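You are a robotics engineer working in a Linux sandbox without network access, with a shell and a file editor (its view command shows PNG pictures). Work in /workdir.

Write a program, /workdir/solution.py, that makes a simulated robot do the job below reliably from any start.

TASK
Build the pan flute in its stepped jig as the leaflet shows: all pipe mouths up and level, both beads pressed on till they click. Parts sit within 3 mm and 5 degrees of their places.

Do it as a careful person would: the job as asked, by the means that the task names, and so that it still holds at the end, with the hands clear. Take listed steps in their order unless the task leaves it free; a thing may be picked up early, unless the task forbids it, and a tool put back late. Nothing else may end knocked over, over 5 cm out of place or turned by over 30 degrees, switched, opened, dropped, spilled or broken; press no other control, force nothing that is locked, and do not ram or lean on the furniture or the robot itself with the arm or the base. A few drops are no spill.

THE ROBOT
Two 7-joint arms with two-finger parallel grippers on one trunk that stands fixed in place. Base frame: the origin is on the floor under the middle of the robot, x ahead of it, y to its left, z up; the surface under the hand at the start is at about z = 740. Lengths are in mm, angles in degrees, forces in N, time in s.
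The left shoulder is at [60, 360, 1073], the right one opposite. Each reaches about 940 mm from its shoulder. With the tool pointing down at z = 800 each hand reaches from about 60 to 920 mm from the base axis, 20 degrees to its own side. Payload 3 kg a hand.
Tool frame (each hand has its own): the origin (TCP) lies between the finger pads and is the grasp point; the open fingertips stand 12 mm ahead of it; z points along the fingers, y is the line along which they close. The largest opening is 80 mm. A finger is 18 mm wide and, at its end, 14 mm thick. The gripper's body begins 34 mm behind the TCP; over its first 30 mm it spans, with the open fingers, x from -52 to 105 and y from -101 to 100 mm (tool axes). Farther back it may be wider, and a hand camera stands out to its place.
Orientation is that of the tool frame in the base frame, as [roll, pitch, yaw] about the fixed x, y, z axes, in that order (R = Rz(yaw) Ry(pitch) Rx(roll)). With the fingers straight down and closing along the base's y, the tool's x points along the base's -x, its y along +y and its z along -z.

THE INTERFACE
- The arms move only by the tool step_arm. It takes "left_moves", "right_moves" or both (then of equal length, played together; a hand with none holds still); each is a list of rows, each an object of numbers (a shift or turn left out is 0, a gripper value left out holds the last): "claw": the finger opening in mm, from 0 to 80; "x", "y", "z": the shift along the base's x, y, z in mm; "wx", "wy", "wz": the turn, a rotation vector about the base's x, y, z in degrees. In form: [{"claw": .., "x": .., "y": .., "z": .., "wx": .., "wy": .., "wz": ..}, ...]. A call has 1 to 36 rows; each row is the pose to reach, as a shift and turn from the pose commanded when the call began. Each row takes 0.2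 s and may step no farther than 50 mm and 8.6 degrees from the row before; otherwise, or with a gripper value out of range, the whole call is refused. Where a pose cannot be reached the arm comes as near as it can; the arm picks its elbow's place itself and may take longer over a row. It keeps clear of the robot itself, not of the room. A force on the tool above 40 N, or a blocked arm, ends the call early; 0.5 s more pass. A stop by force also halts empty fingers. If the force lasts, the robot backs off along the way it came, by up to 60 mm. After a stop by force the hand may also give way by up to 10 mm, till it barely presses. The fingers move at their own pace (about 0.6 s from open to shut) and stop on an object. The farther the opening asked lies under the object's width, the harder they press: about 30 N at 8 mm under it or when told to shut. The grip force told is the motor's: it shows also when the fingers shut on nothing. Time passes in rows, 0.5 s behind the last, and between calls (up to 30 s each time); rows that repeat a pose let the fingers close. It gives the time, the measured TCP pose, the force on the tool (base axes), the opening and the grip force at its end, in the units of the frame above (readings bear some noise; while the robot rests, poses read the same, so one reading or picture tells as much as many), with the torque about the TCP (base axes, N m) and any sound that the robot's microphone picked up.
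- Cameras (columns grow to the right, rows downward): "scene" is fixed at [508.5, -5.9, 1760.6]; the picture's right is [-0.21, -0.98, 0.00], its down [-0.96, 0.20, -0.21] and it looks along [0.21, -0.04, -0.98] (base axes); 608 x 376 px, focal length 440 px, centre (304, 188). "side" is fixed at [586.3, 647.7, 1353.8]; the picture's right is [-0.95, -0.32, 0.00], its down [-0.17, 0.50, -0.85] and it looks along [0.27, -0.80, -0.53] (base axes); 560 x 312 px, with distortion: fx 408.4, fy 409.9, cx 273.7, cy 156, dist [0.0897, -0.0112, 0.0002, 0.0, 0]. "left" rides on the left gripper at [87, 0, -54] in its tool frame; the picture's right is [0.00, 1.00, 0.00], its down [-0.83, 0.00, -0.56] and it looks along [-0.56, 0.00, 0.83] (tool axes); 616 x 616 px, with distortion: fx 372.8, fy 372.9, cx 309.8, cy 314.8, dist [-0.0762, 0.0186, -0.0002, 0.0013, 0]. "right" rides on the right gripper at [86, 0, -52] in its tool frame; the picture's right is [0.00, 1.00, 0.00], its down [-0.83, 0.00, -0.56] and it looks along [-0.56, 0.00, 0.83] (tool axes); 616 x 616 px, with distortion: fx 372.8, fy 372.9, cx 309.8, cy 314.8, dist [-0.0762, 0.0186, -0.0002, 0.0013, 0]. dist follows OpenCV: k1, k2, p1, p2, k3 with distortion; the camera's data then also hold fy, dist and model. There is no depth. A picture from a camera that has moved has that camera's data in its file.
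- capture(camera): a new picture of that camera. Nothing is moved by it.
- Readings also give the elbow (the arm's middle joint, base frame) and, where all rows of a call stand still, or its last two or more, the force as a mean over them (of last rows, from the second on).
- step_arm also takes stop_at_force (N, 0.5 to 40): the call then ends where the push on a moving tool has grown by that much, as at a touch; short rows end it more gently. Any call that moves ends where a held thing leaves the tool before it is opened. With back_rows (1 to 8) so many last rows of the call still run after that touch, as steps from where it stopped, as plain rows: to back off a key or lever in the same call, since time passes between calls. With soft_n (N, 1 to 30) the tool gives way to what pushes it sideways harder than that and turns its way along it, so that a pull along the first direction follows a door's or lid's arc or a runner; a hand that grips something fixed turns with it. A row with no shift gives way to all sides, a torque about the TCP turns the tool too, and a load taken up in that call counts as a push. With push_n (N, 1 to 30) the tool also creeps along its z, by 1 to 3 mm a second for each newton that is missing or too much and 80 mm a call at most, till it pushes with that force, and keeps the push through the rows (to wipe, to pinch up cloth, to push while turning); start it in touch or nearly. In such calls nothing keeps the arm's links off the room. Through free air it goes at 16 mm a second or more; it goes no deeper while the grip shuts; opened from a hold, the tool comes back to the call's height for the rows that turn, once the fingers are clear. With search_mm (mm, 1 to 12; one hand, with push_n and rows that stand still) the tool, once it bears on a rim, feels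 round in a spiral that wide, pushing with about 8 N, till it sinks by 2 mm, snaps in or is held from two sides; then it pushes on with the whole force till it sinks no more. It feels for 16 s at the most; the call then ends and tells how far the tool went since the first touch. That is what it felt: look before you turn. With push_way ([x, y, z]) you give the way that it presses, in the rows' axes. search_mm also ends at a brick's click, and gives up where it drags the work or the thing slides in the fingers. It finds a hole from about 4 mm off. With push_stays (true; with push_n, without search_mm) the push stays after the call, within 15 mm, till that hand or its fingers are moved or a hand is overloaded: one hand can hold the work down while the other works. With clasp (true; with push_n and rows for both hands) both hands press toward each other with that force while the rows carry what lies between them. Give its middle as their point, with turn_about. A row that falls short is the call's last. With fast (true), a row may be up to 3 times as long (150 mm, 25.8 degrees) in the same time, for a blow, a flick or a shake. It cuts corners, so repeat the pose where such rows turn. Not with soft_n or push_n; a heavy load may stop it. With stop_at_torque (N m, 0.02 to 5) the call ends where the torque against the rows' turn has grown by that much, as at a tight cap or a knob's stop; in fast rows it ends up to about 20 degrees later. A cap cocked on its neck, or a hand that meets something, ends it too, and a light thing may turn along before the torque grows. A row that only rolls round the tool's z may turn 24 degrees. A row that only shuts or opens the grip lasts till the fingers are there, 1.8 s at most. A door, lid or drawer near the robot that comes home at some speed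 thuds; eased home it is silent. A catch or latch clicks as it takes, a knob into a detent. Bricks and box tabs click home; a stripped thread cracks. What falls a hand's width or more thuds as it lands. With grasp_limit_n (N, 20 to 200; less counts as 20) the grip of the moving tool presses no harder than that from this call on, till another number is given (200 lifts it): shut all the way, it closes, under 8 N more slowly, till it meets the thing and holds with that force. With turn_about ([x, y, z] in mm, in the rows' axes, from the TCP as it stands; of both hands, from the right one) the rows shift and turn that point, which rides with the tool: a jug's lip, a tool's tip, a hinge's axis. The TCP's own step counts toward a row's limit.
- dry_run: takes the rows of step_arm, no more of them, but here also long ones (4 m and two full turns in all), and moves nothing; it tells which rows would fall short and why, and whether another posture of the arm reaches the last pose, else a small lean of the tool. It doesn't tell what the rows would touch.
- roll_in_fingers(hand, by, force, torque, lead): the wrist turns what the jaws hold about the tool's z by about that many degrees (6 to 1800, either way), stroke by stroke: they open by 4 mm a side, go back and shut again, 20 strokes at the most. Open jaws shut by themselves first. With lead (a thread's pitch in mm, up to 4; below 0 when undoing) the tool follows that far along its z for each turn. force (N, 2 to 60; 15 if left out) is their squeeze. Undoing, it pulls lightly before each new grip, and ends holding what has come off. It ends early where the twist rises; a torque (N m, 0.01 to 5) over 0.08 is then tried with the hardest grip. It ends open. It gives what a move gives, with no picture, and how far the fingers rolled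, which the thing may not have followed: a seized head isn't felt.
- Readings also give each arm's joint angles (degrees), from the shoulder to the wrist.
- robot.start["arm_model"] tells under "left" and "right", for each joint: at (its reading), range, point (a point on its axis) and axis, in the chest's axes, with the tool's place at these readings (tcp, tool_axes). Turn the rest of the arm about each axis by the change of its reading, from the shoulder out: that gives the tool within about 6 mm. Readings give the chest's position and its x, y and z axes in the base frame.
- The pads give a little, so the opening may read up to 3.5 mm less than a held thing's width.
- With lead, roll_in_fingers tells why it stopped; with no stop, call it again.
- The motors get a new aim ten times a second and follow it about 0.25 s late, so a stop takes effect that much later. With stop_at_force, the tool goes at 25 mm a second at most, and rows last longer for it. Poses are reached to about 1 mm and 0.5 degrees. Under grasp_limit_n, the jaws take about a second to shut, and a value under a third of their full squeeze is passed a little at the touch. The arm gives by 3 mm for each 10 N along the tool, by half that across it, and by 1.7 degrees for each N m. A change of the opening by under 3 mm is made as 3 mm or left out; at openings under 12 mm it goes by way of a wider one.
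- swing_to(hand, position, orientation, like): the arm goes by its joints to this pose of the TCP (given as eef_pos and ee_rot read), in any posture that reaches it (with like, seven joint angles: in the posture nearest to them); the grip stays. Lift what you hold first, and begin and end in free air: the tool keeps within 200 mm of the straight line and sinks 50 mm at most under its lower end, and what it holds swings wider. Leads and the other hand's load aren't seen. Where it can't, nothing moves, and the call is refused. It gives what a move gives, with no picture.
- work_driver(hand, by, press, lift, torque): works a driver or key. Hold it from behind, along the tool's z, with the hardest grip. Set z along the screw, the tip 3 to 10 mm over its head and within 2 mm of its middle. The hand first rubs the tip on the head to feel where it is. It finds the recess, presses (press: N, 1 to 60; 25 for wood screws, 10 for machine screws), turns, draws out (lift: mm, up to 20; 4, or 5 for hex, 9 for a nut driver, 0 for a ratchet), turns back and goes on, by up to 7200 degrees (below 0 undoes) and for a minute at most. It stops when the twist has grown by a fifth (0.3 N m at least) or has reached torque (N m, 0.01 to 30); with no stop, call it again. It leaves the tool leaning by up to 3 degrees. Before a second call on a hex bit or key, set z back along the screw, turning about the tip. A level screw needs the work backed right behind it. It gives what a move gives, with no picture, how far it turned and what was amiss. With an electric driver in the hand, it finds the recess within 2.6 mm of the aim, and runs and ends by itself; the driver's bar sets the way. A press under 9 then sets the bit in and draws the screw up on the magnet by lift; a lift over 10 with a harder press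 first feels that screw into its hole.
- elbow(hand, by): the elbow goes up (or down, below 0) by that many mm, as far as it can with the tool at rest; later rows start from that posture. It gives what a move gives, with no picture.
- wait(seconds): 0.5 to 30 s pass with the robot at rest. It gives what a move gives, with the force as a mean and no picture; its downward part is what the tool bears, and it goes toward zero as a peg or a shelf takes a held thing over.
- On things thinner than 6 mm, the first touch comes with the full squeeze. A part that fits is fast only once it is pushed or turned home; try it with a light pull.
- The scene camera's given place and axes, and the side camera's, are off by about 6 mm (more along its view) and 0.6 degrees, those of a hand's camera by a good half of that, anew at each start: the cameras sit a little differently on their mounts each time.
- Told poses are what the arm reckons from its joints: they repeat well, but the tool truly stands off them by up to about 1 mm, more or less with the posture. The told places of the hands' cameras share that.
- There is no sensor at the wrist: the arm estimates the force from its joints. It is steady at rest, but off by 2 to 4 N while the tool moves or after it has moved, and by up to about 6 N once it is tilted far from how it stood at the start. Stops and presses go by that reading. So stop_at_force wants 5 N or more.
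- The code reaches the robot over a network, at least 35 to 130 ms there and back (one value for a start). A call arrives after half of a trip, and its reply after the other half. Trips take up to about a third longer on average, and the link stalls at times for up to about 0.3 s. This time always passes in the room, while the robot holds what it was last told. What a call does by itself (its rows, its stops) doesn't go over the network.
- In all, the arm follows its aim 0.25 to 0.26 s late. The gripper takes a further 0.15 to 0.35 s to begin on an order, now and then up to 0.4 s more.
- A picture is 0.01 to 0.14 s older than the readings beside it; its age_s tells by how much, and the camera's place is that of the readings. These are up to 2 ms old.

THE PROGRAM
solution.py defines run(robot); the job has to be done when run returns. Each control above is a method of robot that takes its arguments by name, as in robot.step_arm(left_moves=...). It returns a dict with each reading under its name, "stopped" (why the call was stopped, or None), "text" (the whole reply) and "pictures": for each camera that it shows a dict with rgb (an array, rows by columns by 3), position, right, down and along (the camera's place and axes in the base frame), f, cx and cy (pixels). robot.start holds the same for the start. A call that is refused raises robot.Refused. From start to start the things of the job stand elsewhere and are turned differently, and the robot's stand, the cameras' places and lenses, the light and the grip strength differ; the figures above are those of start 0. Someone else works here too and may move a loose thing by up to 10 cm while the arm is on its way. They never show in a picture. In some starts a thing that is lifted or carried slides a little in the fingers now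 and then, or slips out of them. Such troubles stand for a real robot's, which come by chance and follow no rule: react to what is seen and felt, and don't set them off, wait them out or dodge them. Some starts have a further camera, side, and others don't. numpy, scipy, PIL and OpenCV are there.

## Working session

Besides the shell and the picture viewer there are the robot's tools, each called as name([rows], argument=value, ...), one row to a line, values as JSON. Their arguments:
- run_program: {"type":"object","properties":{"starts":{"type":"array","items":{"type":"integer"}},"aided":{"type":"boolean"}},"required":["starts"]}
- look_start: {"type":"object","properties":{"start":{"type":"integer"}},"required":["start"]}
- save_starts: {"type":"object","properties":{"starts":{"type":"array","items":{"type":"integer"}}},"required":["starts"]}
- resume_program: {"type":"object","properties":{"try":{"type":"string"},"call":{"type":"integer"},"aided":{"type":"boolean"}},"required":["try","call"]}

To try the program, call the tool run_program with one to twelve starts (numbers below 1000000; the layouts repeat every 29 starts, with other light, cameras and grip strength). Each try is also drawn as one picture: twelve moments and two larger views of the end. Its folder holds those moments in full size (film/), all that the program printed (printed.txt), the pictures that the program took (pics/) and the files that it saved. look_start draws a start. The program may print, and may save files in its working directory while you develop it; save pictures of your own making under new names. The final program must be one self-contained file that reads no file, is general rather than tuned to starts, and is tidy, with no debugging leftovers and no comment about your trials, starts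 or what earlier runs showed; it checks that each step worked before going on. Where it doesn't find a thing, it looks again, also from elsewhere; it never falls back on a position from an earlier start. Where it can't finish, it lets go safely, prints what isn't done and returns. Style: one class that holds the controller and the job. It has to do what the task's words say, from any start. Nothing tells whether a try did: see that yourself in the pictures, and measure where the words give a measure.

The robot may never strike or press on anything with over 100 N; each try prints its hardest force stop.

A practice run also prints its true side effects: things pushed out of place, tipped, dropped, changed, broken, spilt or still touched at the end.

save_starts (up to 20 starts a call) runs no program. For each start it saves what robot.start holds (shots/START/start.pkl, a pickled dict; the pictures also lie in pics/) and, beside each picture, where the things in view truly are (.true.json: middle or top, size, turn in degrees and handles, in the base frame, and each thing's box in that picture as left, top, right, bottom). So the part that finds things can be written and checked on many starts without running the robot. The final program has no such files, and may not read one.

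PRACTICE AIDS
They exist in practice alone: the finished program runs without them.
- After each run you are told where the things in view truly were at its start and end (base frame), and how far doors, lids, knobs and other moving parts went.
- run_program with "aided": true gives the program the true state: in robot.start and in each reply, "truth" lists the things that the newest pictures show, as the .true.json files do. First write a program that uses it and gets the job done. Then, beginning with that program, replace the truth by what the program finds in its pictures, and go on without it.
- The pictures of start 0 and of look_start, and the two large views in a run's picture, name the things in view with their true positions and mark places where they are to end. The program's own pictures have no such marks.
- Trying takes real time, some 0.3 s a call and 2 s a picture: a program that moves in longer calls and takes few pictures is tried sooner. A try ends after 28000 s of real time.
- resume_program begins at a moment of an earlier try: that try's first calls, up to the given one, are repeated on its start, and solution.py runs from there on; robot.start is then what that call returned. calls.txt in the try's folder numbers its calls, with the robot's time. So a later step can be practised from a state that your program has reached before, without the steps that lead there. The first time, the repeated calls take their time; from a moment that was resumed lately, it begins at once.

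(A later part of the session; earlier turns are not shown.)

```bash
cd /workdir; cat dev/src/70_job.py
```

```text
class FluteBuilder:
    """Drives the two arms and builds the flute. A step that goes wrong raises RuntimeError."""

    def __init__(self, robot):
        self.robot, self.readings = robot, robot.start
        self.arms = [make_arm(robot.start, name) for name in ('left', 'right')]
        for arm in self.arms:
            arm.aim = self.pose(arm)
            arm.camera = inverse(self.pose(arm)) @ make_view(robot.start['pictures'][arm.name]).pose
        self.jig = make_thing('jig', jig_shape(), range(0, 360, 3))
        self.rack = make_thing('rack', rack_shape(), range(0, 180, 3))
        self.parts, self.leaflets = make_parts(), []
        self.unseen = [box(250, 1400, -900, 900, TABLE, TABLE + 280)]

    # ------------------------------------------------------------ moving

    def pose(self, arm):
        angles = self.readings[f'{arm.name}_ee_rot']
        return frame(self.readings[f'{arm.name}_eef_pos'], Rotation.from_euler('xyz', angles, degrees=True).as_matrix())

    def gap(self, arm):
        return self.readings[f'{arm.name}_finger_gap']

    def solids(self, *without):
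        """The solids of all things whose place is known, but for those named and those in a hand."""
        skip = list(without) + [arm.held for arm in self.arms]
        return [s for thing in [self.jig, self.rack] + self.leaflets + self.parts
                if thing.pose is not None and not any(thing is other for other in skip)
                for s in moved(thing.shape.solids, thing.pose)]

    def play(self, arm, poses, claw=None, **options):
        """Runs the tool through the poses, one a row. Tells why it stopped early, if it did."""
        for first in range(0, len(poses), 36):
            rows, batch = [], poses[first:first + 36]
            for pose in batch:
                twist = np.r_[pose[:3, 3] - arm.aim[:3, 3], to_twist(pose @ inverse(arm.aim))[3:]]
                rows.append(dict(zip(('x', 'y', 'z', 'wx', 'wy', 'wz'), twist.tolist())))
            if claw is not None:
                rows[0]['claw'] = float(claw)
            self.readings = self.robot.step_arm(**{f'{arm.name}_moves': rows}, **options)
            stopped = self.readings['stopped']
            arm.aim = self.pose(arm) if stopped or 'push_n' in options else batch[-1]
            if stopped:
                return stopped
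        return None

    def glide(self, arm, goal, speed=20.0, **options):
        """Moves the tool on a straight line, by speed mm a row."""
        twist = to_twist(inverse(arm.aim) @ goal)
        count = int(max(np.linalg.norm(twist[:3]) / speed, np.linalg.norm(twist[3:]) / 4)) + 1
        return self.play(arm, [arm.aim @ from_twist(twist * (k + 1) / count) for k in range(count)], **options)

    def rise(self, arm, height, speed=12.0, **options):
        return self.glide(arm, shift(z=height + self.pose(arm)[2, 3] - arm.aim[2, 3]) @ arm.aim, speed, **options)

    def set_gap(self, arm, gap):
        return self.play(arm, [arm.aim] * 3, claw=gap)

    def travel(self, arm, goal, claw=None):
        """Takes the hand to the goal on a way that is clear of all known things."""
        arm.parked = False
        points = list(hand_skin(round(max(self.gap(arm), claw or 0))))
        if arm.held:
            points.append(place(arm.grip, skin(arm.held.shape.solids, 5.0)))
        start = np.array(self.readings[f'{arm.name}_joint angles'])
        path = route(arm, start, goal, np.concatenate(points), self.solids() + self.unseen, 36 if arm.held else 46)
        if path is None:
            raise RuntimeError('no clear way for the hand')
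        error = arm.aim[:3, 3] - chain(arm, start[None])[2][0, :3, 3]
        path[:, :3, 3] += np.linspace(1, 0, len(path))[:, None] * error
        stopped = self.play(arm, path, claw)
        if stopped:
            raise RuntimeError(stopped)
        if self.readings[f'{arm.name}_elbow'][2] < chain(arm, solve_joints(arm, goal)[0])[0][0, 3, 2] - 40:
            self.readings = self.robot.elbow(hand=arm.name, by=300)
        miss = to_twist(inverse(self.pose(arm)) @ goal)
        arm.aim = self.pose(arm) @ from_twist(np.clip(miss, -SLACK, SLACK))
        if np.linalg.norm(miss[:3]) > 6 or np.linalg.norm(miss[3:]) > 2:
            raise RuntimeError('the hand fell short')

    def park(self, arm):
        side = np.sign(arm.points[0][1])
        self.travel(arm, shift(400, side * 500, 1190) @ tool_axes(side * 20))
        arm.parked = True

    def aim(self, arm, point, distance, yaw, tilt, without=()):
        """Points the hand's camera at the point, from as near to the wanted side as it can."""
        eye = place(arm.camera, (0, 0, distance))
        options = [(y, t) for y in range(-180, 180, 15) for t in range(-40, 31, 10)]
        poses = np.array([frame(point) @ tool_axes(y, t) @ frame(-eye) for y, t in options])
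        screens = self.solids(*without)
        costs = [abs(wrap(y - yaw)) / 20 + abs(t - tilt) / 12
                 + 15 * hidden(screens, np.array([point]), (pose @ arm.camera)[:3, 3])[0] for (y, t), pose in zip(options, poses)]
        _, best = cheapest(arm, poses, np.array(costs), 80, self.solids() + self.unseen)
        if best is None:
            return False
        self.travel(arm, poses[best])
        return True

    # ------------------------------------------------------------ seeing

    def look(self, arm):
        view = make_view(self.robot.capture(camera=arm.name)['pictures'][arm.name])
        view.told = self.pose(arm) @ arm.camera
        view.pose = view.told @ arm.mount
        view.solids = moved([Solid(s.pose, s.half + 1, s.round) for s in hand_solids(self.gap(arm))[:7]], self.pose(arm))
        return view

    def bearing(self, arm, point):
        way = point - arm.points[0]
        return np.degrees(np.arctan2(way[1], way[0]))

    def find_jig(self):
        for arm in self.arms:
            self.park(arm)
        view = make_view(self.robot.capture(camera='scene')['pictures']['scene'])
        _, self.jig.pose = search([view], self.jig.shape.marks, (650, 0), 400, self.jig.yaws, 4.0)[0]

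    def calibrate(self, arm):
        """Looks at the jig from several sides to learn how the camera sits on the hand. Gives the views."""
        views, sightings, first = [], [], not any(a.calibrated for a in self.arms)
        known = self.jig.pose
        for yaw, tilt, distance in CALIBRATION_VIEWS:
            middle = place(self.jig.pose, (0, 0, 50))
            if not self.aim(arm, middle, distance, self.bearing(arm, middle) + yaw, tilt, [self.jig]):
                continue
            views.append(self.look(arm))
            guesses = [self.jig.pose]
            if first and not sightings:
                guess = search(views[-1:], self.jig.shape.marks, middle, 60, self.jig.yaws)[0][1]
                guesses = [guess, guess @ turn('z', 180)]
            found = max((fit(views[-1:], self.jig.shape, guess, (5, 5, 5, 0.5, 0.5, 1.5), self.solids(self.jig))
                         for guess in guesses), key=lambda f: f.support)
            if found.support > 0.5 and found.count > 100:
                sightings.append(SimpleNamespace(told=views[-1].told, seen=inverse(views[-1].pose) @ found.pose,
                                                 information=found.information))
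                spread = (30, 30, 0.4, 0.05, 0.05, 5) if first else (0.7, 0.7, 0.4, 0.05, 0.05, 0.1)
                arm.mount, self.jig.pose = solve_mount(sightings, upright(found.pose, TABLE) if first else known, spread)
        if len(sightings) < 3:
            raise RuntimeError('the jig is not in sight')
        for view in views:
            view.pose = view.told @ arm.mount
        arm.calibrated = True
        return views

    def spot(self, thing, views, centre, radius, cell=3.0):
        """Searches the views for the thing around the centre, and notes its pose if it is there."""
        others, best, points = self.solids(thing), 0.0, skin(thing.shape.solids, 5 * cell)
        barred = self.solids(thing, self.rack) if thing.kind == 'pipe' else others
        for _, guess in search(views, thing.shape.marks, centre, radius, thing.yaws, cell, others, TABLE + thing.base, 4):
            found = fit(views, thing.shape, guess, (cell, cell, 0.4, 0.1, 0.1, 2), others)
            colour = resemblance(views, thing.shape.marks, found.pose, others)
            if (found.count >= 20 and found.support > 0.55 and colour > 0.42 and found.support * colour > max(best, 0.3)
                    and gap_to(barred, place(found.pose, points)) > -4):
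                best, thing.pose = found.support * colour, found.pose
        return best > 0

    def survey(self):
        self.find_jig()
        arm = min(self.arms, key=lambda a: np.linalg.norm(a.points[0] - self.jig.pose[:3, 3]))
        views, middle = self.calibrate(arm), self.jig.pose[:3, 3]
        for _ in range(2):
            leaflet = make_thing('leaflet', leaflet_shape(), range(0, 360, 4))
            if self.spot(leaflet, views, middle, 750, 8.0):
                self.leaflets.append(leaflet)
        self.spot(self.rack, views, middle, 420, 4.0)
        for part in self.parts:
            if part.kind == 'pipe':
                self.spot(part, views, self.rack.pose[:3, 3], 100, 2.0)
            else:
                self.spot(part, views, middle, 450)
        self.unseen = []

    def seek(self, part):
        """Looks for a lost part from several sides: where it was last, then all round the jig."""
        last, middle, views = part.pose[:3, 3] * (1, 1, 0) + TABLE * UP, self.jig.pose[:3, 3], []
        arm = min(self.arms, key=lambda a: a.parked)
        for point, distance, yaw in [(last, 330, yaw) for yaw in (0, 80, -80)] + [(middle, 480, yaw) for yaw in (0, 90, -90)]:
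            if self.aim(arm, point + 20 * UP, distance, self.bearing(arm, point) + yaw, -20, [part]):
                views.append(self.look(arm))
                if self.spot(part, views, point, distance - 120):
                    part.lost = False
                    return
        raise RuntimeError(f'the {part.name} is nowhere to be seen')

    def confirm(self, part, view, spread=2.0):
        """Measures the resting part anew. Gives None if the view doesn't show its place, else whether it is there."""
        others = self.solids(part)
        found = fit([view], part.shape, part.pose, (spread, spread, 0.7, 0.4, 0.4, 0.6 * spread), others, part.shape.solids[0].pose)
        if found.count < 20:
            return None
        if found.support < 0.55 or resemblance([view], part.shape.marks, found.pose, others) < 0.3:
            return False
        part.pose = found.pose
        return True

    def inspect(self, arm, view):
        """Measures how the held part sits in the fingers, and notes it if it has slid."""
        part, tool = arm.held, self.pose(arm)
        close, wide = (fit([view], part.shape, tool @ arm.anchor, spread, self.solids(), inverse(arm.anchor))
                       for spread in ((0.7, 0.8, 0.6, 0.7, 0.9, 0.7), (4, 1, 4, 1.5, 6, 1.5)))
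        slid = wide.support > close.support + 0.04
        found = wide if slid else close
        if abs(self.gap(arm) - part.width) > 5 or found.support < 0.45:
            raise RuntimeError(f'the {part.name} is not in the fingers as it was')
        arm.grip = inverse(tool) @ found.pose
        if slid:
            arm.anchor = arm.grip

    def sight_jig(self, view):
        """Measures the jig, with what is seated in it, as this view has it."""
        things = [self.jig] + [part for part in self.parts if part.done]
        whole = joined([thing.shape for thing in things], [inverse(self.jig.pose) @ thing.pose for thing in things])
        held = [s for arm in self.arms if arm.held for s in moved(arm.held.shape.solids, self.pose(arm) @ arm.grip)]
        found = fit([view], whole, self.jig.pose, (1.2, 1.2, 1.0, 0.12, 0.12, 0.25), self.solids(*things) + held, shift(z=POST))
        if found.count < 60 or found.support < 0.55:
            return False
        change = found.pose @ inverse(self.jig.pose)
        for thing in things:
            thing.pose = change @ thing.pose
        return True

    # ------------------------------------------------------------ handling

    def plan(self, part, goal, entry):
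        """The best hand and grasp to take the part from where it is to the goal, or None."""
        solids, best, free = self.solids(part), SimpleNamespace(cost=np.inf), np.zeros(len(part.turns))
        for arm in sorted(self.arms, key=lambda a: a.parked):
            for cost, grip in part.grips:
                cost += 1.0 * arm.parked + 1.0 * (not arm.calibrated)
                if cost >= best.cost:
                    break
                picks = part.pose @ part.turns @ grip
                more, pick = cheapest(arm, picks, free + cost, part.width + 14, solids, HOVER, best.cost)
                if pick is not None:
                    cost, put = cheapest(arm, goal @ part.turns @ grip, free + more, part.width + 7, solids, entry, best.cost)
                    if put is not None:
                        best = SimpleNamespace(cost=cost, arm=arm, grip=inverse(part.pose) @ picks[pick])
        return best if best.cost < np.inf else None

    def use(self, arm):
        for other in self.arms:
            if other is not arm and not other.parked:
                self.park(other)
        if not arm.calibrated:
            self.set_gap(arm, 80)
            self.calibrate(arm)

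    def pick(self, part, plan):
        arm = plan.arm
        self.use(arm)
        self.travel(arm, shift(z=HOVER) @ part.pose @ plan.grip, part.width + 14)
        view = self.look(arm)
        if self.confirm(part, view) is False:
            part.lost = True
            raise RuntimeError(f'the {part.name} is not where it was')
        grasp = part.pose @ plan.grip
        self.glide(arm, shift(z=HOVER - 10) @ grasp)
        self.glide(arm, grasp, 5, stop_at_force=8)
        if np.linalg.norm(self.pose(arm)[:3, 3] - grasp[:3, 3]) > 2.5:
            raise RuntimeError(f'the hand met something on its way to the {part.name}')
        self.confirm(part, self.look(arm), 1.0)
        self.set_gap(arm, 0)
        if abs(self.gap(arm) - part.width) > 5:
            raise RuntimeError(f'the fingers missed the {part.name}')
        arm.held, arm.grip = part, inverse(self.pose(arm)) @ part.pose
        arm.anchor = arm.grip = shift(y=-place(arm.grip, (0, 0, place(inverse(arm.grip), (0, 0, 0))[2]))[1]) @ arm.grip
        self.rise(arm, HOVER)
        self.inspect(arm, self.look(arm))

    def above_seat(self, arm):
        part = arm.held
        middle = part.shape.solids[0].pose[:3, 3]
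        return place(self.pose(arm) @ arm.grip, middle)[2] - place(self.jig.pose @ part.seat, middle)[2]

    def seat(self, arm):
        """Carries the held part to the jig and lowers it into its place."""
        part, solids = arm.held, self.solids()
        tools = part.seat @ part.turns @ inverse(arm.grip)
        _, best = cheapest(arm, self.jig.pose @ tools, np.zeros(len(tools)), part.width + 7, solids, part.entry)
        if best is None:
            raise RuntimeError(f'the hand cannot seat the {part.name} with this grip')
        seat = part.seat @ part.turns[best]
        beside = np.array([self.jig.pose @ shift(0, y, part.entry + 6) @ tools[best] for y in (-32, 32, 0)])
        _, side = cheapest(arm, beside, np.array([0, 0, 5.0]), part.width, solids)
        self.travel(arm, beside[side])
        for height in (part.entry + 4, part.entry - 3):
            view = self.look(arm)
            self.inspect(arm, view)
            self.sight_jig(view)
            goal = self.jig.pose @ seat @ inverse(arm.grip)
            self.glide(arm, shift(z=height) @ goal, 10)
        self.glide(arm, shift(z=-4) @ goal, 4, stop_at_force=16)
        print(part.name[:3], (self.pose(arm)[:3, 3] - goal[:3, 3]).round(1), end=' ')
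        self.inspect(arm, self.look(arm))
        if self.above_seat(arm) > 2 and part.kind != 'bead':
            self.play(arm, [arm.aim] * 3, push_n=14, search_mm=4, push_way=[0, 0, -1])
            print('felt', (self.pose(arm)[:3, 3] - goal[:3, 3]).round(1), end=' ')
            self.inspect(arm, self.look(arm))
        if part.kind == 'bead':
            self.glide(arm, shift(z=-20) @ goal, 1.5, stop_at_force=28)
            print('pushed', (self.pose(arm)[:3, 3] - goal[:3, 3]).round(1), self.readings.get('heard'), end=' ')
            self.look(arm)
        part.pose = self.pose(arm) @ arm.grip
        self.set_gap(arm, part.width + 7)
        arm.held = None
        self.rise(arm, HOVER)
        view = self.look(arm)
        self.sight_jig(view)
        self.confirm(part, view)
        log('off', to_twist(inverse(self.jig.pose @ seat) @ part.pose).round(1))
        part.pose, part.done = self.jig.pose @ seat, True

    def install(self, part):
        for _ in range(3):
            if part.lost:
                self.seek(part)
            plan = self.plan(part, self.jig.pose @ part.seat, part.entry)
            if plan is None:
                raise RuntimeError(f'no hand can take the {part.name} to its place')
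            try:
                self.pick(part, plan)
                break
            except RuntimeError as e:
                print(e)
        self.seat(plan.arm)

    def build(self):
        if self.jig.pose is None:
            self.survey()
        for part in self.parts:
            if not part.done:
                self.install(part)


def run(robot):
    FluteBuilder(robot).build()
```

```bash
cd /workdir; cat dev/hook.py dev/build.sh dev/lg.sh dev/t_plan.py dev/t_top.py dev/t_dense.py dev/lv.py dev/show.py; ls runs shots | head -80
```

```text
"""Development logging, wrapped round the clean program."""
import pickle, time, os, functools, traceback, numpy as np, cv2
def install(G):
    B=G['FluteBuilder']; LOG=[]; t0=time.time(); VIEWS=[]; G['VIEWS']=VIEWS
    f=open('log.txt','a')
    def log(*a):
        print(f'[{time.time()-t0:5.0f}]',*a,file=f,flush=True)
    G['log']=log
    tw=lambda T:np.array2string(G['to_twist'](T),precision=2,suppress_small=True,max_line_width=200)
    G['tw']=tw
    play=B.play
    def play2(self,arm,poses,claw=None,**o):
        r=play(self,arm,poses,claw,**o); R=self.readings; h=arm.name; p=self.pose(arm); g=poses[-1]
        e=np.r_[p[:3,3]-g[:3,3],G['to_twist'](p@G['inverse'](g))[3:]]
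        txt=R['text'].split('clock')[0].strip().replace('\n',' ')
        extra={k:v for k,v in R.items() if not k.startswith(('left','right','chest')) and k not in('text','stopped','pictures','clock','truth')}
        log(f'  play {h[0]} n={len(poses)} claw={claw} {o or ""} t={R["clock"]} at',p[:3,3].round(1),'err',e.round(1),'F',R[h+'_wrist_force'],'gap',R[h+'_finger_gap'],R[h+'_finger_force'],'q',np.round(R[h+'_joint angles']).astype(int),txt[:300],extra or '')
        return r
    B.play=play2
    look=B.look
    def look2(self,arm):
        v=look(self,arm); v.id=len(VIEWS)
        VIEWS.append(dict(rgb=v.rgb.astype(np.uint8),told=v.told,pose=v.pose,focal=v.focal,centre=v.centre,dist=v.dist,arm=arm.name,tool=self.pose(arm),gap=self.gap(arm),held=arm.held and arm.held.name,grip=arm.grip,
            things={t.name:t.pose for t in [self.jig,self.rack]+self.parts}))
        log(f'  look #{v.id}'); return v
    B.look=look2
    fit=G['fit']
    def fit2(views,shape,guess,spread,others=(),pivot=np.eye(4)):
        t=time.time(); r=fit(views,shape,guess,spread,others,pivot)
        name=getattr(shape,'name','whole')
        log(f'    fit {name} {[getattr(v,"id","s") for v in views]} sup {r.support:.2f} n {r.count} at',r.pose[:3,3].round(1),round(G['heading'](r.pose),1),'d',tw(G['inverse'](guess@pivot)@r.pose@pivot),f'{time.time()-t:.1f}s')
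        for v in views:
            if hasattr(v,'id') and r.count:
                e=G['edge_evidence'](v,shape,r.pose,pivot,list(others),np.zeros(6))
                if e is not None: VIEWS[v.id].setdefault('fits',[]).append((name,r.pose,r.support,e.pixels.astype(np.float32),(e.strength*(abs(e.offset)<1.2)).max(1)>.15))
        return r
    G['fit']=fit2
    def show(a):
        if hasattr(a,'name'): return a.name
        if isinstance(a,np.ndarray): return str((a[:3,3] if a.shape==(4,4) else a).round(1)) if a.size<=16 else '[..]'
        if isinstance(a,(list,tuple)): return '['+','.join(show(x) for x in a[:8])+']'
        if hasattr(a,'id'): return f'#{a.id}'
        return str(a)[:60]
    skip=('play','look','pose','gap','solids','bearing','glide','rise','set_gap','__init__')
    for n,m in list(vars(B).items()):
        if callable(m) and n not in skip and not isinstance(m,staticmethod):
            def w(self,*a,_m=m,_n=n,**k):
                log(_n,*[show(x) for x in a]); t=time.time()
                try: r=_m(self,*a,**k)
                except RuntimeError as e: log(_n,'RAISED',e); raise
                if r is not None: log(_n,'->',show(r),f'{time.time()-t:.1f}s')
                return r
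            setattr(B,n,w)
    import types
    class Counting:
        def __init__(s,r,start,n): s.r=r; s.start=start; s.n=n; s.Refused=r.Refused
        def __getattr__(s,k):
            m=getattr(s.r,k)
            def call(*a,**kw): s.n+=1; return m(*a,**kw)
            return call
    TK=('pose','done','lost','seat'); AK=('mount','calibrated','parked','aim','grip','anchor')
    def save(b,tag):
        st=dict(start=b.robot.start,n=b.robot.n,clock=b.readings['clock'],things=[{k:getattr(t,k) for k in TK if hasattr(t,k)} for t in [b.jig,b.rack]+b.parts],
                leaflets=[l.pose for l in b.leaflets],arms=[dict({k:getattr(a,k) for k in AK if hasattr(a,k)},held=a.held and a.held.name) for a in b.arms],readings={k:v for k,v in b.readings.items() if k!='pictures'})
        st['start']={k:v for k,v in st['start'].items()}
        pickle.dump(st,open(f'ck_{b.robot.n:03d}.pkl','wb')); log('CHECKPOINT',b.robot.n,tag)
    for n in ('install','seat'):
        def w(self,*a,_m=getattr(B,n),_n=n):
            save(self,_n+' '+show(a[0])); return _m(self,*a)
        setattr(B,n,w)
    def restore(robot,st):
        b=B(Counting(robot,st['start'],st['n'])); b.readings=st['readings']; b.unseen=[]
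        for t,d in zip([b.jig,b.rack]+b.parts,st['things']): vars(t).update(d)
        for p in st['leaflets']:
            l=G['make_thing']('leaflet',G['leaflet_shape'](),[0]); l.pose=p; b.leaflets.append(l)
        for a,d in zip(b.arms,st['arms']): vars(a).update(d); a.held=next((p for p in b.parts if p.name==d['held']),None)
        return b
    G['restore']=restore
    def run(robot):
        if robot.start['clock']>1: b=restore(robot,pickle.load(open('/workdir/runs/'+open('/workdir/dev/resume.txt').read().strip(),'rb')))
        else: b=B(Counting(robot,robot.start,0))
        for t in [b.jig,b.rack]+b.parts: t.shape.name=t.name
        try:
            if os.path.exists('/workdir/dev/exp.py'): exec(open('/workdir/dev/exp.py').read(),G); G['experiment'](b)
            else: b.build()
        except Exception as e: print('CRASH',repr(e)); log(traceback.format_exc())
        for a in b.arms: log('mount',a.name,tw(a.mount))
        print('real',round(time.time()-t0))
        pickle.dump(dict(views=VIEWS,mount={a.name:a.mount for a in b.arms},jig=b.jig.pose),open('views.pkl','wb'))
    return run
cd /workdir; cat dev/src/[0-9]*.py > dev/flute.py
cat dev/flute.py > solution.py
if [ "$1" != final ]; then cat >> solution.py <<'F'


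import sys; sys.path.insert(0, '/workdir/dev'); import hook
def run(robot):
    hook.install(globals())(robot)
F
fi
python -c "import ast;ast.parse(open('/workdir/solution.py').read())"
# lg.sh RUN pattern [n] : log from the pattern on
sed -n "/$2/,\$p" /workdir/runs/$1/log.txt | grep -v "^\[ *[0-9]*\] \(confirm\|inspect\|sight_jig\|use\|above_seat\|plan\|CHECKPOINT\)" | sed -E 's/q \[[^]]*\]//; s/^\[ *[0-9]+\] //; s/namespace.*//; s/ +/ /g; s/claw=None //; s/stop_at_force/saf/' | cut -c1-${4:-260} | head -${3:-40}
import sys;sys.path.insert(0,'/workdir/dev')
from lv import *; import time,types
def builder(s):
    st=start(s%29); b=FluteBuilder(types.SimpleNamespace(start=st)); T,leaf=true(s)
    for t in [b.jig,b.rack]+b.parts: t.pose=T[t.name]
    l=make_thing('leaflet',leaflet_shape(),[0]); l.pose=leaf; b.leaflets=[l]; b.unseen=[]
    for a in b.arms: a.calibrated=True; a.parked=True
    return b
def desc(part,p):
    if p is None: return 'NONE'
    g=part.pose@p.grip; return f'{p.cost:.0f}{p.arm.name[0]}{np.degrees(np.arcsin(-g[2,0])):+.0f}'
if __name__=='__main__':
  for s in map(int,sys.argv[1:]):
    b=builder(s); t0=time.time(); o=[]
    for part in b.parts:
        p=b.plan(part,b.jig.pose@part.seat,part.entry); d=desc(part,p)
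        if p is None: d+=f'@{part.pose[:2,3].round()}{place(inverse(b.jig.pose),part.pose[:3,3])[:2].round()}{wrap(heading(part.pose)-heading(b.jig.pose)):.0f}'
        o.append(d); part.pose=b.jig.pose@part.seat; part.done=True
    print(s,b.jig.pose[:2,3].round(),*o,round(time.time()-t0),flush=True)
from t_plan import *; from mont import mont
def top(b,title,extra=()):
    im=np.full((600,600,3),255,np.uint8); c=b.jig.pose[:2,3]
    px=lambda p:(np.c_[300-(p[:,1]-c[1])*.75,300-(p[:,0]-c[0])*.75]).astype(np.int32)
    for t,col in [(b.leaflets[0],(200,200,200)),(b.jig,(120,80,30)),(b.rack,(120,80,30))]+[(p,(255,0,0)) for p in b.parts]:
        for s in moved(t.shape.solids,t.pose): cv2.polylines(im,[cv2.convexHull(px(skin([s],8)))],True,col,1)
    for s in extra: cv2.polylines(im,[cv2.convexHull(px(skin([s],8)))],True,(0,150,0),1)
    for a in b.arms: cv2.circle(im,tuple(px(a.points[:1])[0].tolist()),int(798*.75),(0,0,255),1)
    cv2.putText(im,title,(5,20),0,.7,(0,0,0),2); return im
if __name__=='__main__': mont([top(builder(int(s)),s) for s in sys.argv[1:]],4,'/workdir/v/m.png',.75)
from t_plan import *
def hmap(solids,c,R=330,cell=1.5):
    n=int(2*R/cell); H=np.full((n,n),TABLE,np.float32); p=skin(solids,1.2 if 0 else 1.4); ij=((p[:,:2]-c+R)/cell).astype(int); ok=((ij>=0)&(ij<n)).all(1)
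    np.maximum.at(H,tuple(ij[ok].T),p[ok,2]); return H,lambda Hm,q:Hm[tuple(np.clip(((q[...,:2]-c+R)/cell).astype(int),0,n-1).transpose(2,0,1))]
def dense(b,part,N=150000,gap=26,hi=7,rl=15):
    rng=np.random.default_rng(0); c=part.pose[:2,3]
    sol=[s for s in b.solids(part) if s.half.max()<140]; leaf=moved(b.leaflets[0].shape.solids[:1],b.leaflets[0].pose)
    H,get=hmap(sol,c); 
    p=place(leaf[0].pose,[(x,-20,z) for x in np.arange(-210,210,1.2) for z in np.arange(-151,152,2)]); ij=((p[:,:2]-c+330)/1.5).astype(int); ok=((ij>=0)&(ij<len(H))).all(1); np.maximum.at(H,tuple(ij[ok].T),p[ok,2])
    H=cv2.dilate(H,np.ones((3,3)))
    yaw,tilt,roll,dx,up=rng.uniform(-180,180,N),rng.uniform(-55,38,N),rng.uniform(-rl,rl,N),rng.uniform(-5,5,N),rng.uniform(0,hi,N)
    A=Rotation.from_euler('ZXY',np.c_[yaw,roll,-tilt],degrees=True).as_matrix()@np.diag([-1.,1,-1])
    tips=np.array([(x,y,12) for x in(-9,9) for y in(-gap/2-14.5,gap/2+14.5)]); low=-(A[:,2]@tips.T).min(1)
    P=np.tile(np.eye(4),(N,1,1)); P[:,:3,:3]=A; P[:,2,3]=TABLE+2+low+up
    fx=unit(A[:,:,0]*(1,1,0)); P[:,:2,3]=c-A[:,:2,2]*8+fx[:,:2]*dx[:,None]
    f,body=hand_skin(gap); ok=np.arange(N)
    for pts,m in((body[::23],2),(f[::7],0),(body,2),(f,0)):
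        keep=[]
        for k in range(0,len(ok),2000):
            o=ok[k:k+2000]; q=pts@A[o].transpose(0,2,1)+P[o,None,:3,3]; keep.append(o[(q[...,2]>get(H,q)+m).all(1)])
        ok=np.concatenate(keep)
        if not len(ok): return 'no room'
    cost=abs(tilt)/30+(roll/7)**2+(dx/4)**2+(up/3)**2; out=[]
    for arm in b.arms:
        w=P[ok,:3,3]-210*A[ok,:,2]; o=ok[np.linalg.norm(w-arm.points[0],axis=1)<830]; o=o[np.argsort(cost[o])][:2500]
        if not len(o): continue
        j,cs=solve_joints(arm,P[o]); good=np.where(np.isfinite(cs))[0]
        for g in good[:60]:
            if np.isfinite(crowding(arm,P[o[g]],j[g],gap,b.solids(part))):
                k=o[g]; out.append(f'{arm.name[0]} n={len(good)} c={cost[k]:.1f} yaw{yaw[k]:.0f} t{tilt[k]:.0f} r{roll[k]:.0f} dx{dx[k]:.0f} up{up[k]:.0f} q4={j[g,3]:.0f}'); break
    return out or f'no reach ({len(ok)})'
if __name__=='__main__':
  for a in sys.argv[1:]:
    s,k=map(int,a.split(':')); b=builder(s); part=b.parts[9+k]
    print(a,'early',dense(b,part),flush=True)
    for p in b.parts[:9]: p.pose=b.jig.pose@p.seat
    print(a,'late ',dense(b,part),flush=True)
import sys,glob;sys.path.insert(0,'/workdir/dev')
from flute import *; from tl import *
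import t_reach
def P(c,a,z=740): return shift(c[0],c[1],z)@turn('z',a)
def load(run,idx=None):
    D=pickle.load(open(f'/workdir/runs/{run}/views.pkl','rb')); V=[]
    for k,d in enumerate(D['views']):
        if idx is not None and k not in idx: continue
        A=d['pose'][:3,:3]
        v=make_view(dict(rgb=d['rgb'],position=d['pose'][:3,3],right=A[:,0],down=A[:,1],along=A[:,2],f=d['focal'][0],fy=d['focal'][1],cx=d['centre'][0],cy=d['centre'][1],dist=d['dist']))
        v.told=d['told']; v.pose=v.told@D['mount'][d['arm']]; v.d=d; v.id=k; v.tool=d['tool']
        v.solids=moved([Solid(s.pose,s.half+1,s.round) for s in hand_solids(d['gap'])[:7]],d['tool']); V.append(v)
    return D,V
def true(s):
    th,pipes,rack,jig,leaf=t_reach.layout(s%29)
    g=lambda n:[P(t['centre'],t['yaw']) for t in th if n in t['name']]
    T={'jig':jig,'rack':rack,'pegged bar':g('pegged')[0],'upper bar':g('upper')[0],'first bead':g('bead')[0],'second bead':g('bead')[1]}
    for L,c in zip(PIPE_LENGTHS,PIPE_COLOURS): T[c+' pipe']=pipes[L]
    return T,leaf
def things():
    return [make_thing('jig',jig_shape(),range(0,360,3)),make_thing('rack',rack_shape(),range(0,180,3))]+make_parts()
import sys,pickle,numpy as np,cv2
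sys.path.insert(0,'/workdir/dev')
from mont import mont
def draw(v,k,sc=1,fits=True):
    im=cv2.resize(v['rgb'],None,fx=sc,fy=sc,interpolation=cv2.INTER_CUBIC) if sc!=1 else v['rgb'].copy()
    last={}
    for f in v.get('fits',[]): last[f[0]]=f
    for name,pose,sup,px,ok in (last.values() if fits else []):
        for p,g in zip(px,ok): cv2.circle(im,tuple(int(a) for a in ((p+.5)*sc-.5)*16),11,(0,255,0) if g else (255,0,0),-1,cv2.LINE_AA,4)
    cv2.putText(im,f"#{k} {v['arm'][0]}",(5,22),0,.7,(0,255,255),2)
    return im
if __name__=='__main__':
    D=pickle.load(open(f'/workdir/runs/{sys.argv[1]}/views.pkl','rb'))['views']
    idx=[]
    for a in sys.argv[2].split(','):
        idx+= list(range(int(a.split('-')[0]),min(int(a.split('-')[1])+1,len(D)))) if '-' in a else [int(a)]
    sc=float(sys.argv[4]) if len(sys.argv)>4 else 1
    mont([draw(D[i],i,max(sc,1),len(sys.argv)<6) for i in idx],int(sys.argv[3]),'/workdir/v/m.png',min(sc,1))
runs:
003_start4
004_start4
005_start12
006_start7
006_start9
007_start9
008_start29
008_start32
008_start33
008_start34
008_start37
008_start40
008_start41
008_start43
008_start48
008_start51
008_start54
008_start56
009_start9
010_start9
011_start9
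012_start9
013_start100
013_start102
013_start103
013_start104
013_start105
013_start107
014_start4
015_start4

shots:
0
1
10
11
12
13
14
15
16
17
18
19
2
20
21
22
23
24
25
26
27
28
3
4
5
6
7
8
9
```

View /workdir/start0/pics/000_side.png

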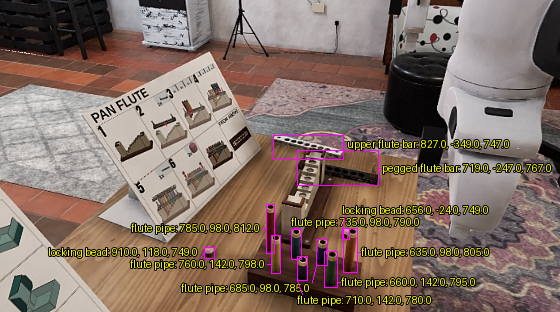

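```bash
cd /workdir; sh dev/build.sh; python dev/t_top.py 3 4 5 8 12 19 22 25 27 0 14 11; cat dev/t_reach.py | head -40; cat dev/tl.py; cat shots/3/pics/*scene.true.json | head -c 2500
```

```text
import sys;sys.path.insert(0,'dev')
from flute import *; from tl import *; import time
J,PB,UB,BD,RK,LF=jig_shape(),bar_shape(1),bar_shape(0),bead_shape(),rack_shape(),leaflet_shape()
found=pickle.load(open('dev/found.pkl','rb'))
def P(c,a,z=740): return shift(c[0],c[1],z)@turn('z',a)
def low(t): return 12*np.cos(np.radians(t))+9*abs(np.sin(np.radians(t)))
def plan(arms,cls,syms,src,dst,rises,g0,g1,obs,own):
    best=(np.inf,None)
    for arm in arms:
      for c,(G,gc) in cls.items():
        if gc>=best[0]: continue
        if gap_to(own,place(G,hand_skin(g0)[1]))<4: continue
        a=np.array([src@S@G for S in syms]); ca,ka=cheapest(arm,a,np.zeros(len(a)),g0,obs,best[0]-gc)
        if ka is None: continue
        if dst is None: best=(gc+ca,(arm.name,c,round(heading(a[ka]@turn('y',180)))));continue
        b=np.array([shift(z=r)@dst@S@G for r in rises for S in syms]); cb,kb=cheapest(arm,b,np.repeat(np.array(rises)*.4,len(syms)),g1,obs,best[0]-gc-ca)
        if kb is None: continue
        best=(gc+ca+cb,(arm.name[0],c,rises[kb//len(syms)]))
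    return f'{best[0]:.1f}{best[1]}'.replace(' ','').replace("'",'')
def layout(s):
    th=truth(s); pipes={int(t['size'][2]):P(t['centre'],0,745) for t in th if t['name']=='flute pipe'}
    yaw=[t['yaw'] for t in th if t['name']=='flute pipe'][0]
    rack=P(pipes[135][:2,3],yaw)@shift(-22,-75,0); jig=rack@shift(205,55,0); rack=rack@turn('z',90)
    lf=[t for t in th if t['name']=='leaflet']
    leaf=P(lf[0]['centre'],lf[0]['yaw']) if lf else [T for sc,T in found[s]['leaf'] if abs(place(inverse(jig),T[:3,3])[0])<220][0]
    return th,pipes,rack,jig,leaf
if __name__=='__main__':
  for s in map(int,sys.argv[1:]):
    t0=time.time(); st=start(s); arms=[make_arm(st,h) for h in('left','right')]
    th,pipes,rack,jig,leaf=layout(s)
    g=lambda n:[P(t['centre'],t['yaw']) for t in th if n in t['name']]
    parts=[[PB,g('pegged')[0],jig@shift(z=92)]]+[[pipe_shape(L,'red'),pipes[L],jig@shift(x,0,155-L)] for L,x in zip(PIPE_LENGTHS,HOLES)]+[[UB,g('upper')[0],jig@shift(z=120)]]+[[BD,b,jig@shift(x,0,134)] for b,x in zip(g('bead'),PEGS)]
    o=[]
    for k,(sh,src,dst) in enumerate(parts):
        obs=moved(J.solids,jig)+moved(RK.solids,rack)+moved(LF.solids,leaf)+[x for j,p in enumerate(parts) if j!=k for x in moved(p[0].solids,p[2] if j<k else p[1])]
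        tilts=sorted((0,-10,-20,-30,-40,-48,10,20,30),key=abs)
        if k in(0,8):
            cls={(t,x):(shift(x,0,low(t)+2)@tool_axes(0,t),abs(t)/15+(x/35)**2) for t in tilts for x in(0,-25,25,-50,50)}
            o.append(plan(arms,cls,[np.eye(4),turn('z',180)],src,dst,(0,4) if k==0 else (0,6,12),44,35,obs,sh.solids))
        elif k<8:
import json,glob,pickle,sys,numpy as np
def truth(s):
    th={}
    for f in glob.glob(f'/workdir/shots/{s}/pics/*.true.json'):
        for t in json.load(open(f))['things']:
            th[(t['name'],tuple(t.get('centre',[])))]=t
    return list(th.values())
def start(s): return pickle.load(open(f'/workdir/shots/{s}/start.pkl','rb'))
{"time_s": 0.0, "things": [{"name": "pegged flute bar", "centre": [626.0, 35.0, 767.0], "size": [208.0, 28.0, 54.0], "yaw": -36.0, "tilt": 0, "foot_top_z": [740.0, 794.0], "box": [275, 194, 346, 280]}, {"name": "upper flute bar", "centre": [745.0, -251.0, 747.0], "size": [208.0, 28.0, 14.0], "yaw": 161.0, "tilt": 0, "foot_top_z": [740.0, 754.0], "box": [259, 79, 338, 137]}, {"name": "flute pipe", "centre": [785.0, 148.0, 812.0], "size": [16.0, 16.0, 135.0], "yaw": -90.0, "tilt": 0, "foot_top_z": [745.0, 880.0], "box": [203, 242, 221, 265]}, {"name": "flute pipe", "centre": [635.0, 148.0, 805.0], "size": [16.0, 16.0, 120.0], "yaw": -90.0, "tilt": 0, "foot_top_z": [745.0, 865.0], "box": [283, 269, 292, 288]}, {"name": "flute pipe", "centre": [760.0, 192.0, 798.0], "size": [16.0, 16.0, 107.0], "yaw": -90.0, "tilt": 0, "foot_top_z": [745.0, 852.0], "box": [209, 273, 224, 290]}, {"name": "flute pipe", "centre": [660.0, 192.0, 795.0], "size": [16.0, 16.0, 100.0], "yaw": -90.0, "tilt": 0, "foot_top_z": [745.0, 845.0], "box": [262, 291, 273, 306]}, {"name": "flute pipe", "centre": [735.0, 148.0, 790.0], "size":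 [16.0, 16.0, 90.0], "yaw": -90.0, "tilt": 0, "foot_top_z": [745.0, 835.0], "box": [232, 257, 244, 272]}, {"name": "flute pipe", "centre": [685.0, 148.0, 785.0], "size": [16.0, 16.0, 80.0], "yaw": -90.0, "tilt": 0, "foot_top_z": [745.0, 825.0], "box": [258, 266, 268, 280]}, {"name": "flute pipe", "centre": [710.0, 192.0, 780.0], "size": [16.0, 16.0, 71.0], "yaw": -90.0, "tilt": 0, "foot_top_z": [745.0, 816.0], "box": [238, 285, 249, 298]}, {"name": "locking bead", "centre": [816.0, 98.0, 749.0], "size": [19.0, 19.0, 17.0], "yaw": -89.0, "tilt": 0, "foot_top_z": [740.0, 757.0], "box": [208, 231, 218, 241]}, {"name": "locking bead", "centre": [837.0, -61.0, 749.0], "size": [19.0, 19.0, 17.0], "yaw": 9.0, "tilt": 0, "foot_top_z": [740.0, 757.0], "box": [226, 162, 235, 172]}, {"name": "teal gift box left front ear", "centre": [613.0, 386.0, 741.0], "handles": [[623.0, 363.0, 741.0]], "moves": "turns", "axis": [-1.0, 0.0, 0.0], "pivot": [612.0, 415.0, 741.0], "now": -0.0, "shut_open": [90.0, 0.0]}, {"name": "teal gift box left side", "centre": [613.0, 483.0, 741.0], "moves": "turns", "axis": [0.0, 1.0, 0.0], "pivot": [639.0, 483.0, 741.0], "now": -0.0, "shut_open": [90.0, 0.0]}, {"name": "teal gift box inner wall", "centre": [715.0, 328.0, 741.0], "handles": [[715.0, 311.0, 741.0]], "moves": "turns", "axis": [-1.0, 0.0, 0.0], "pivot": [715.0, 354.0, 741.0], "now"
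```

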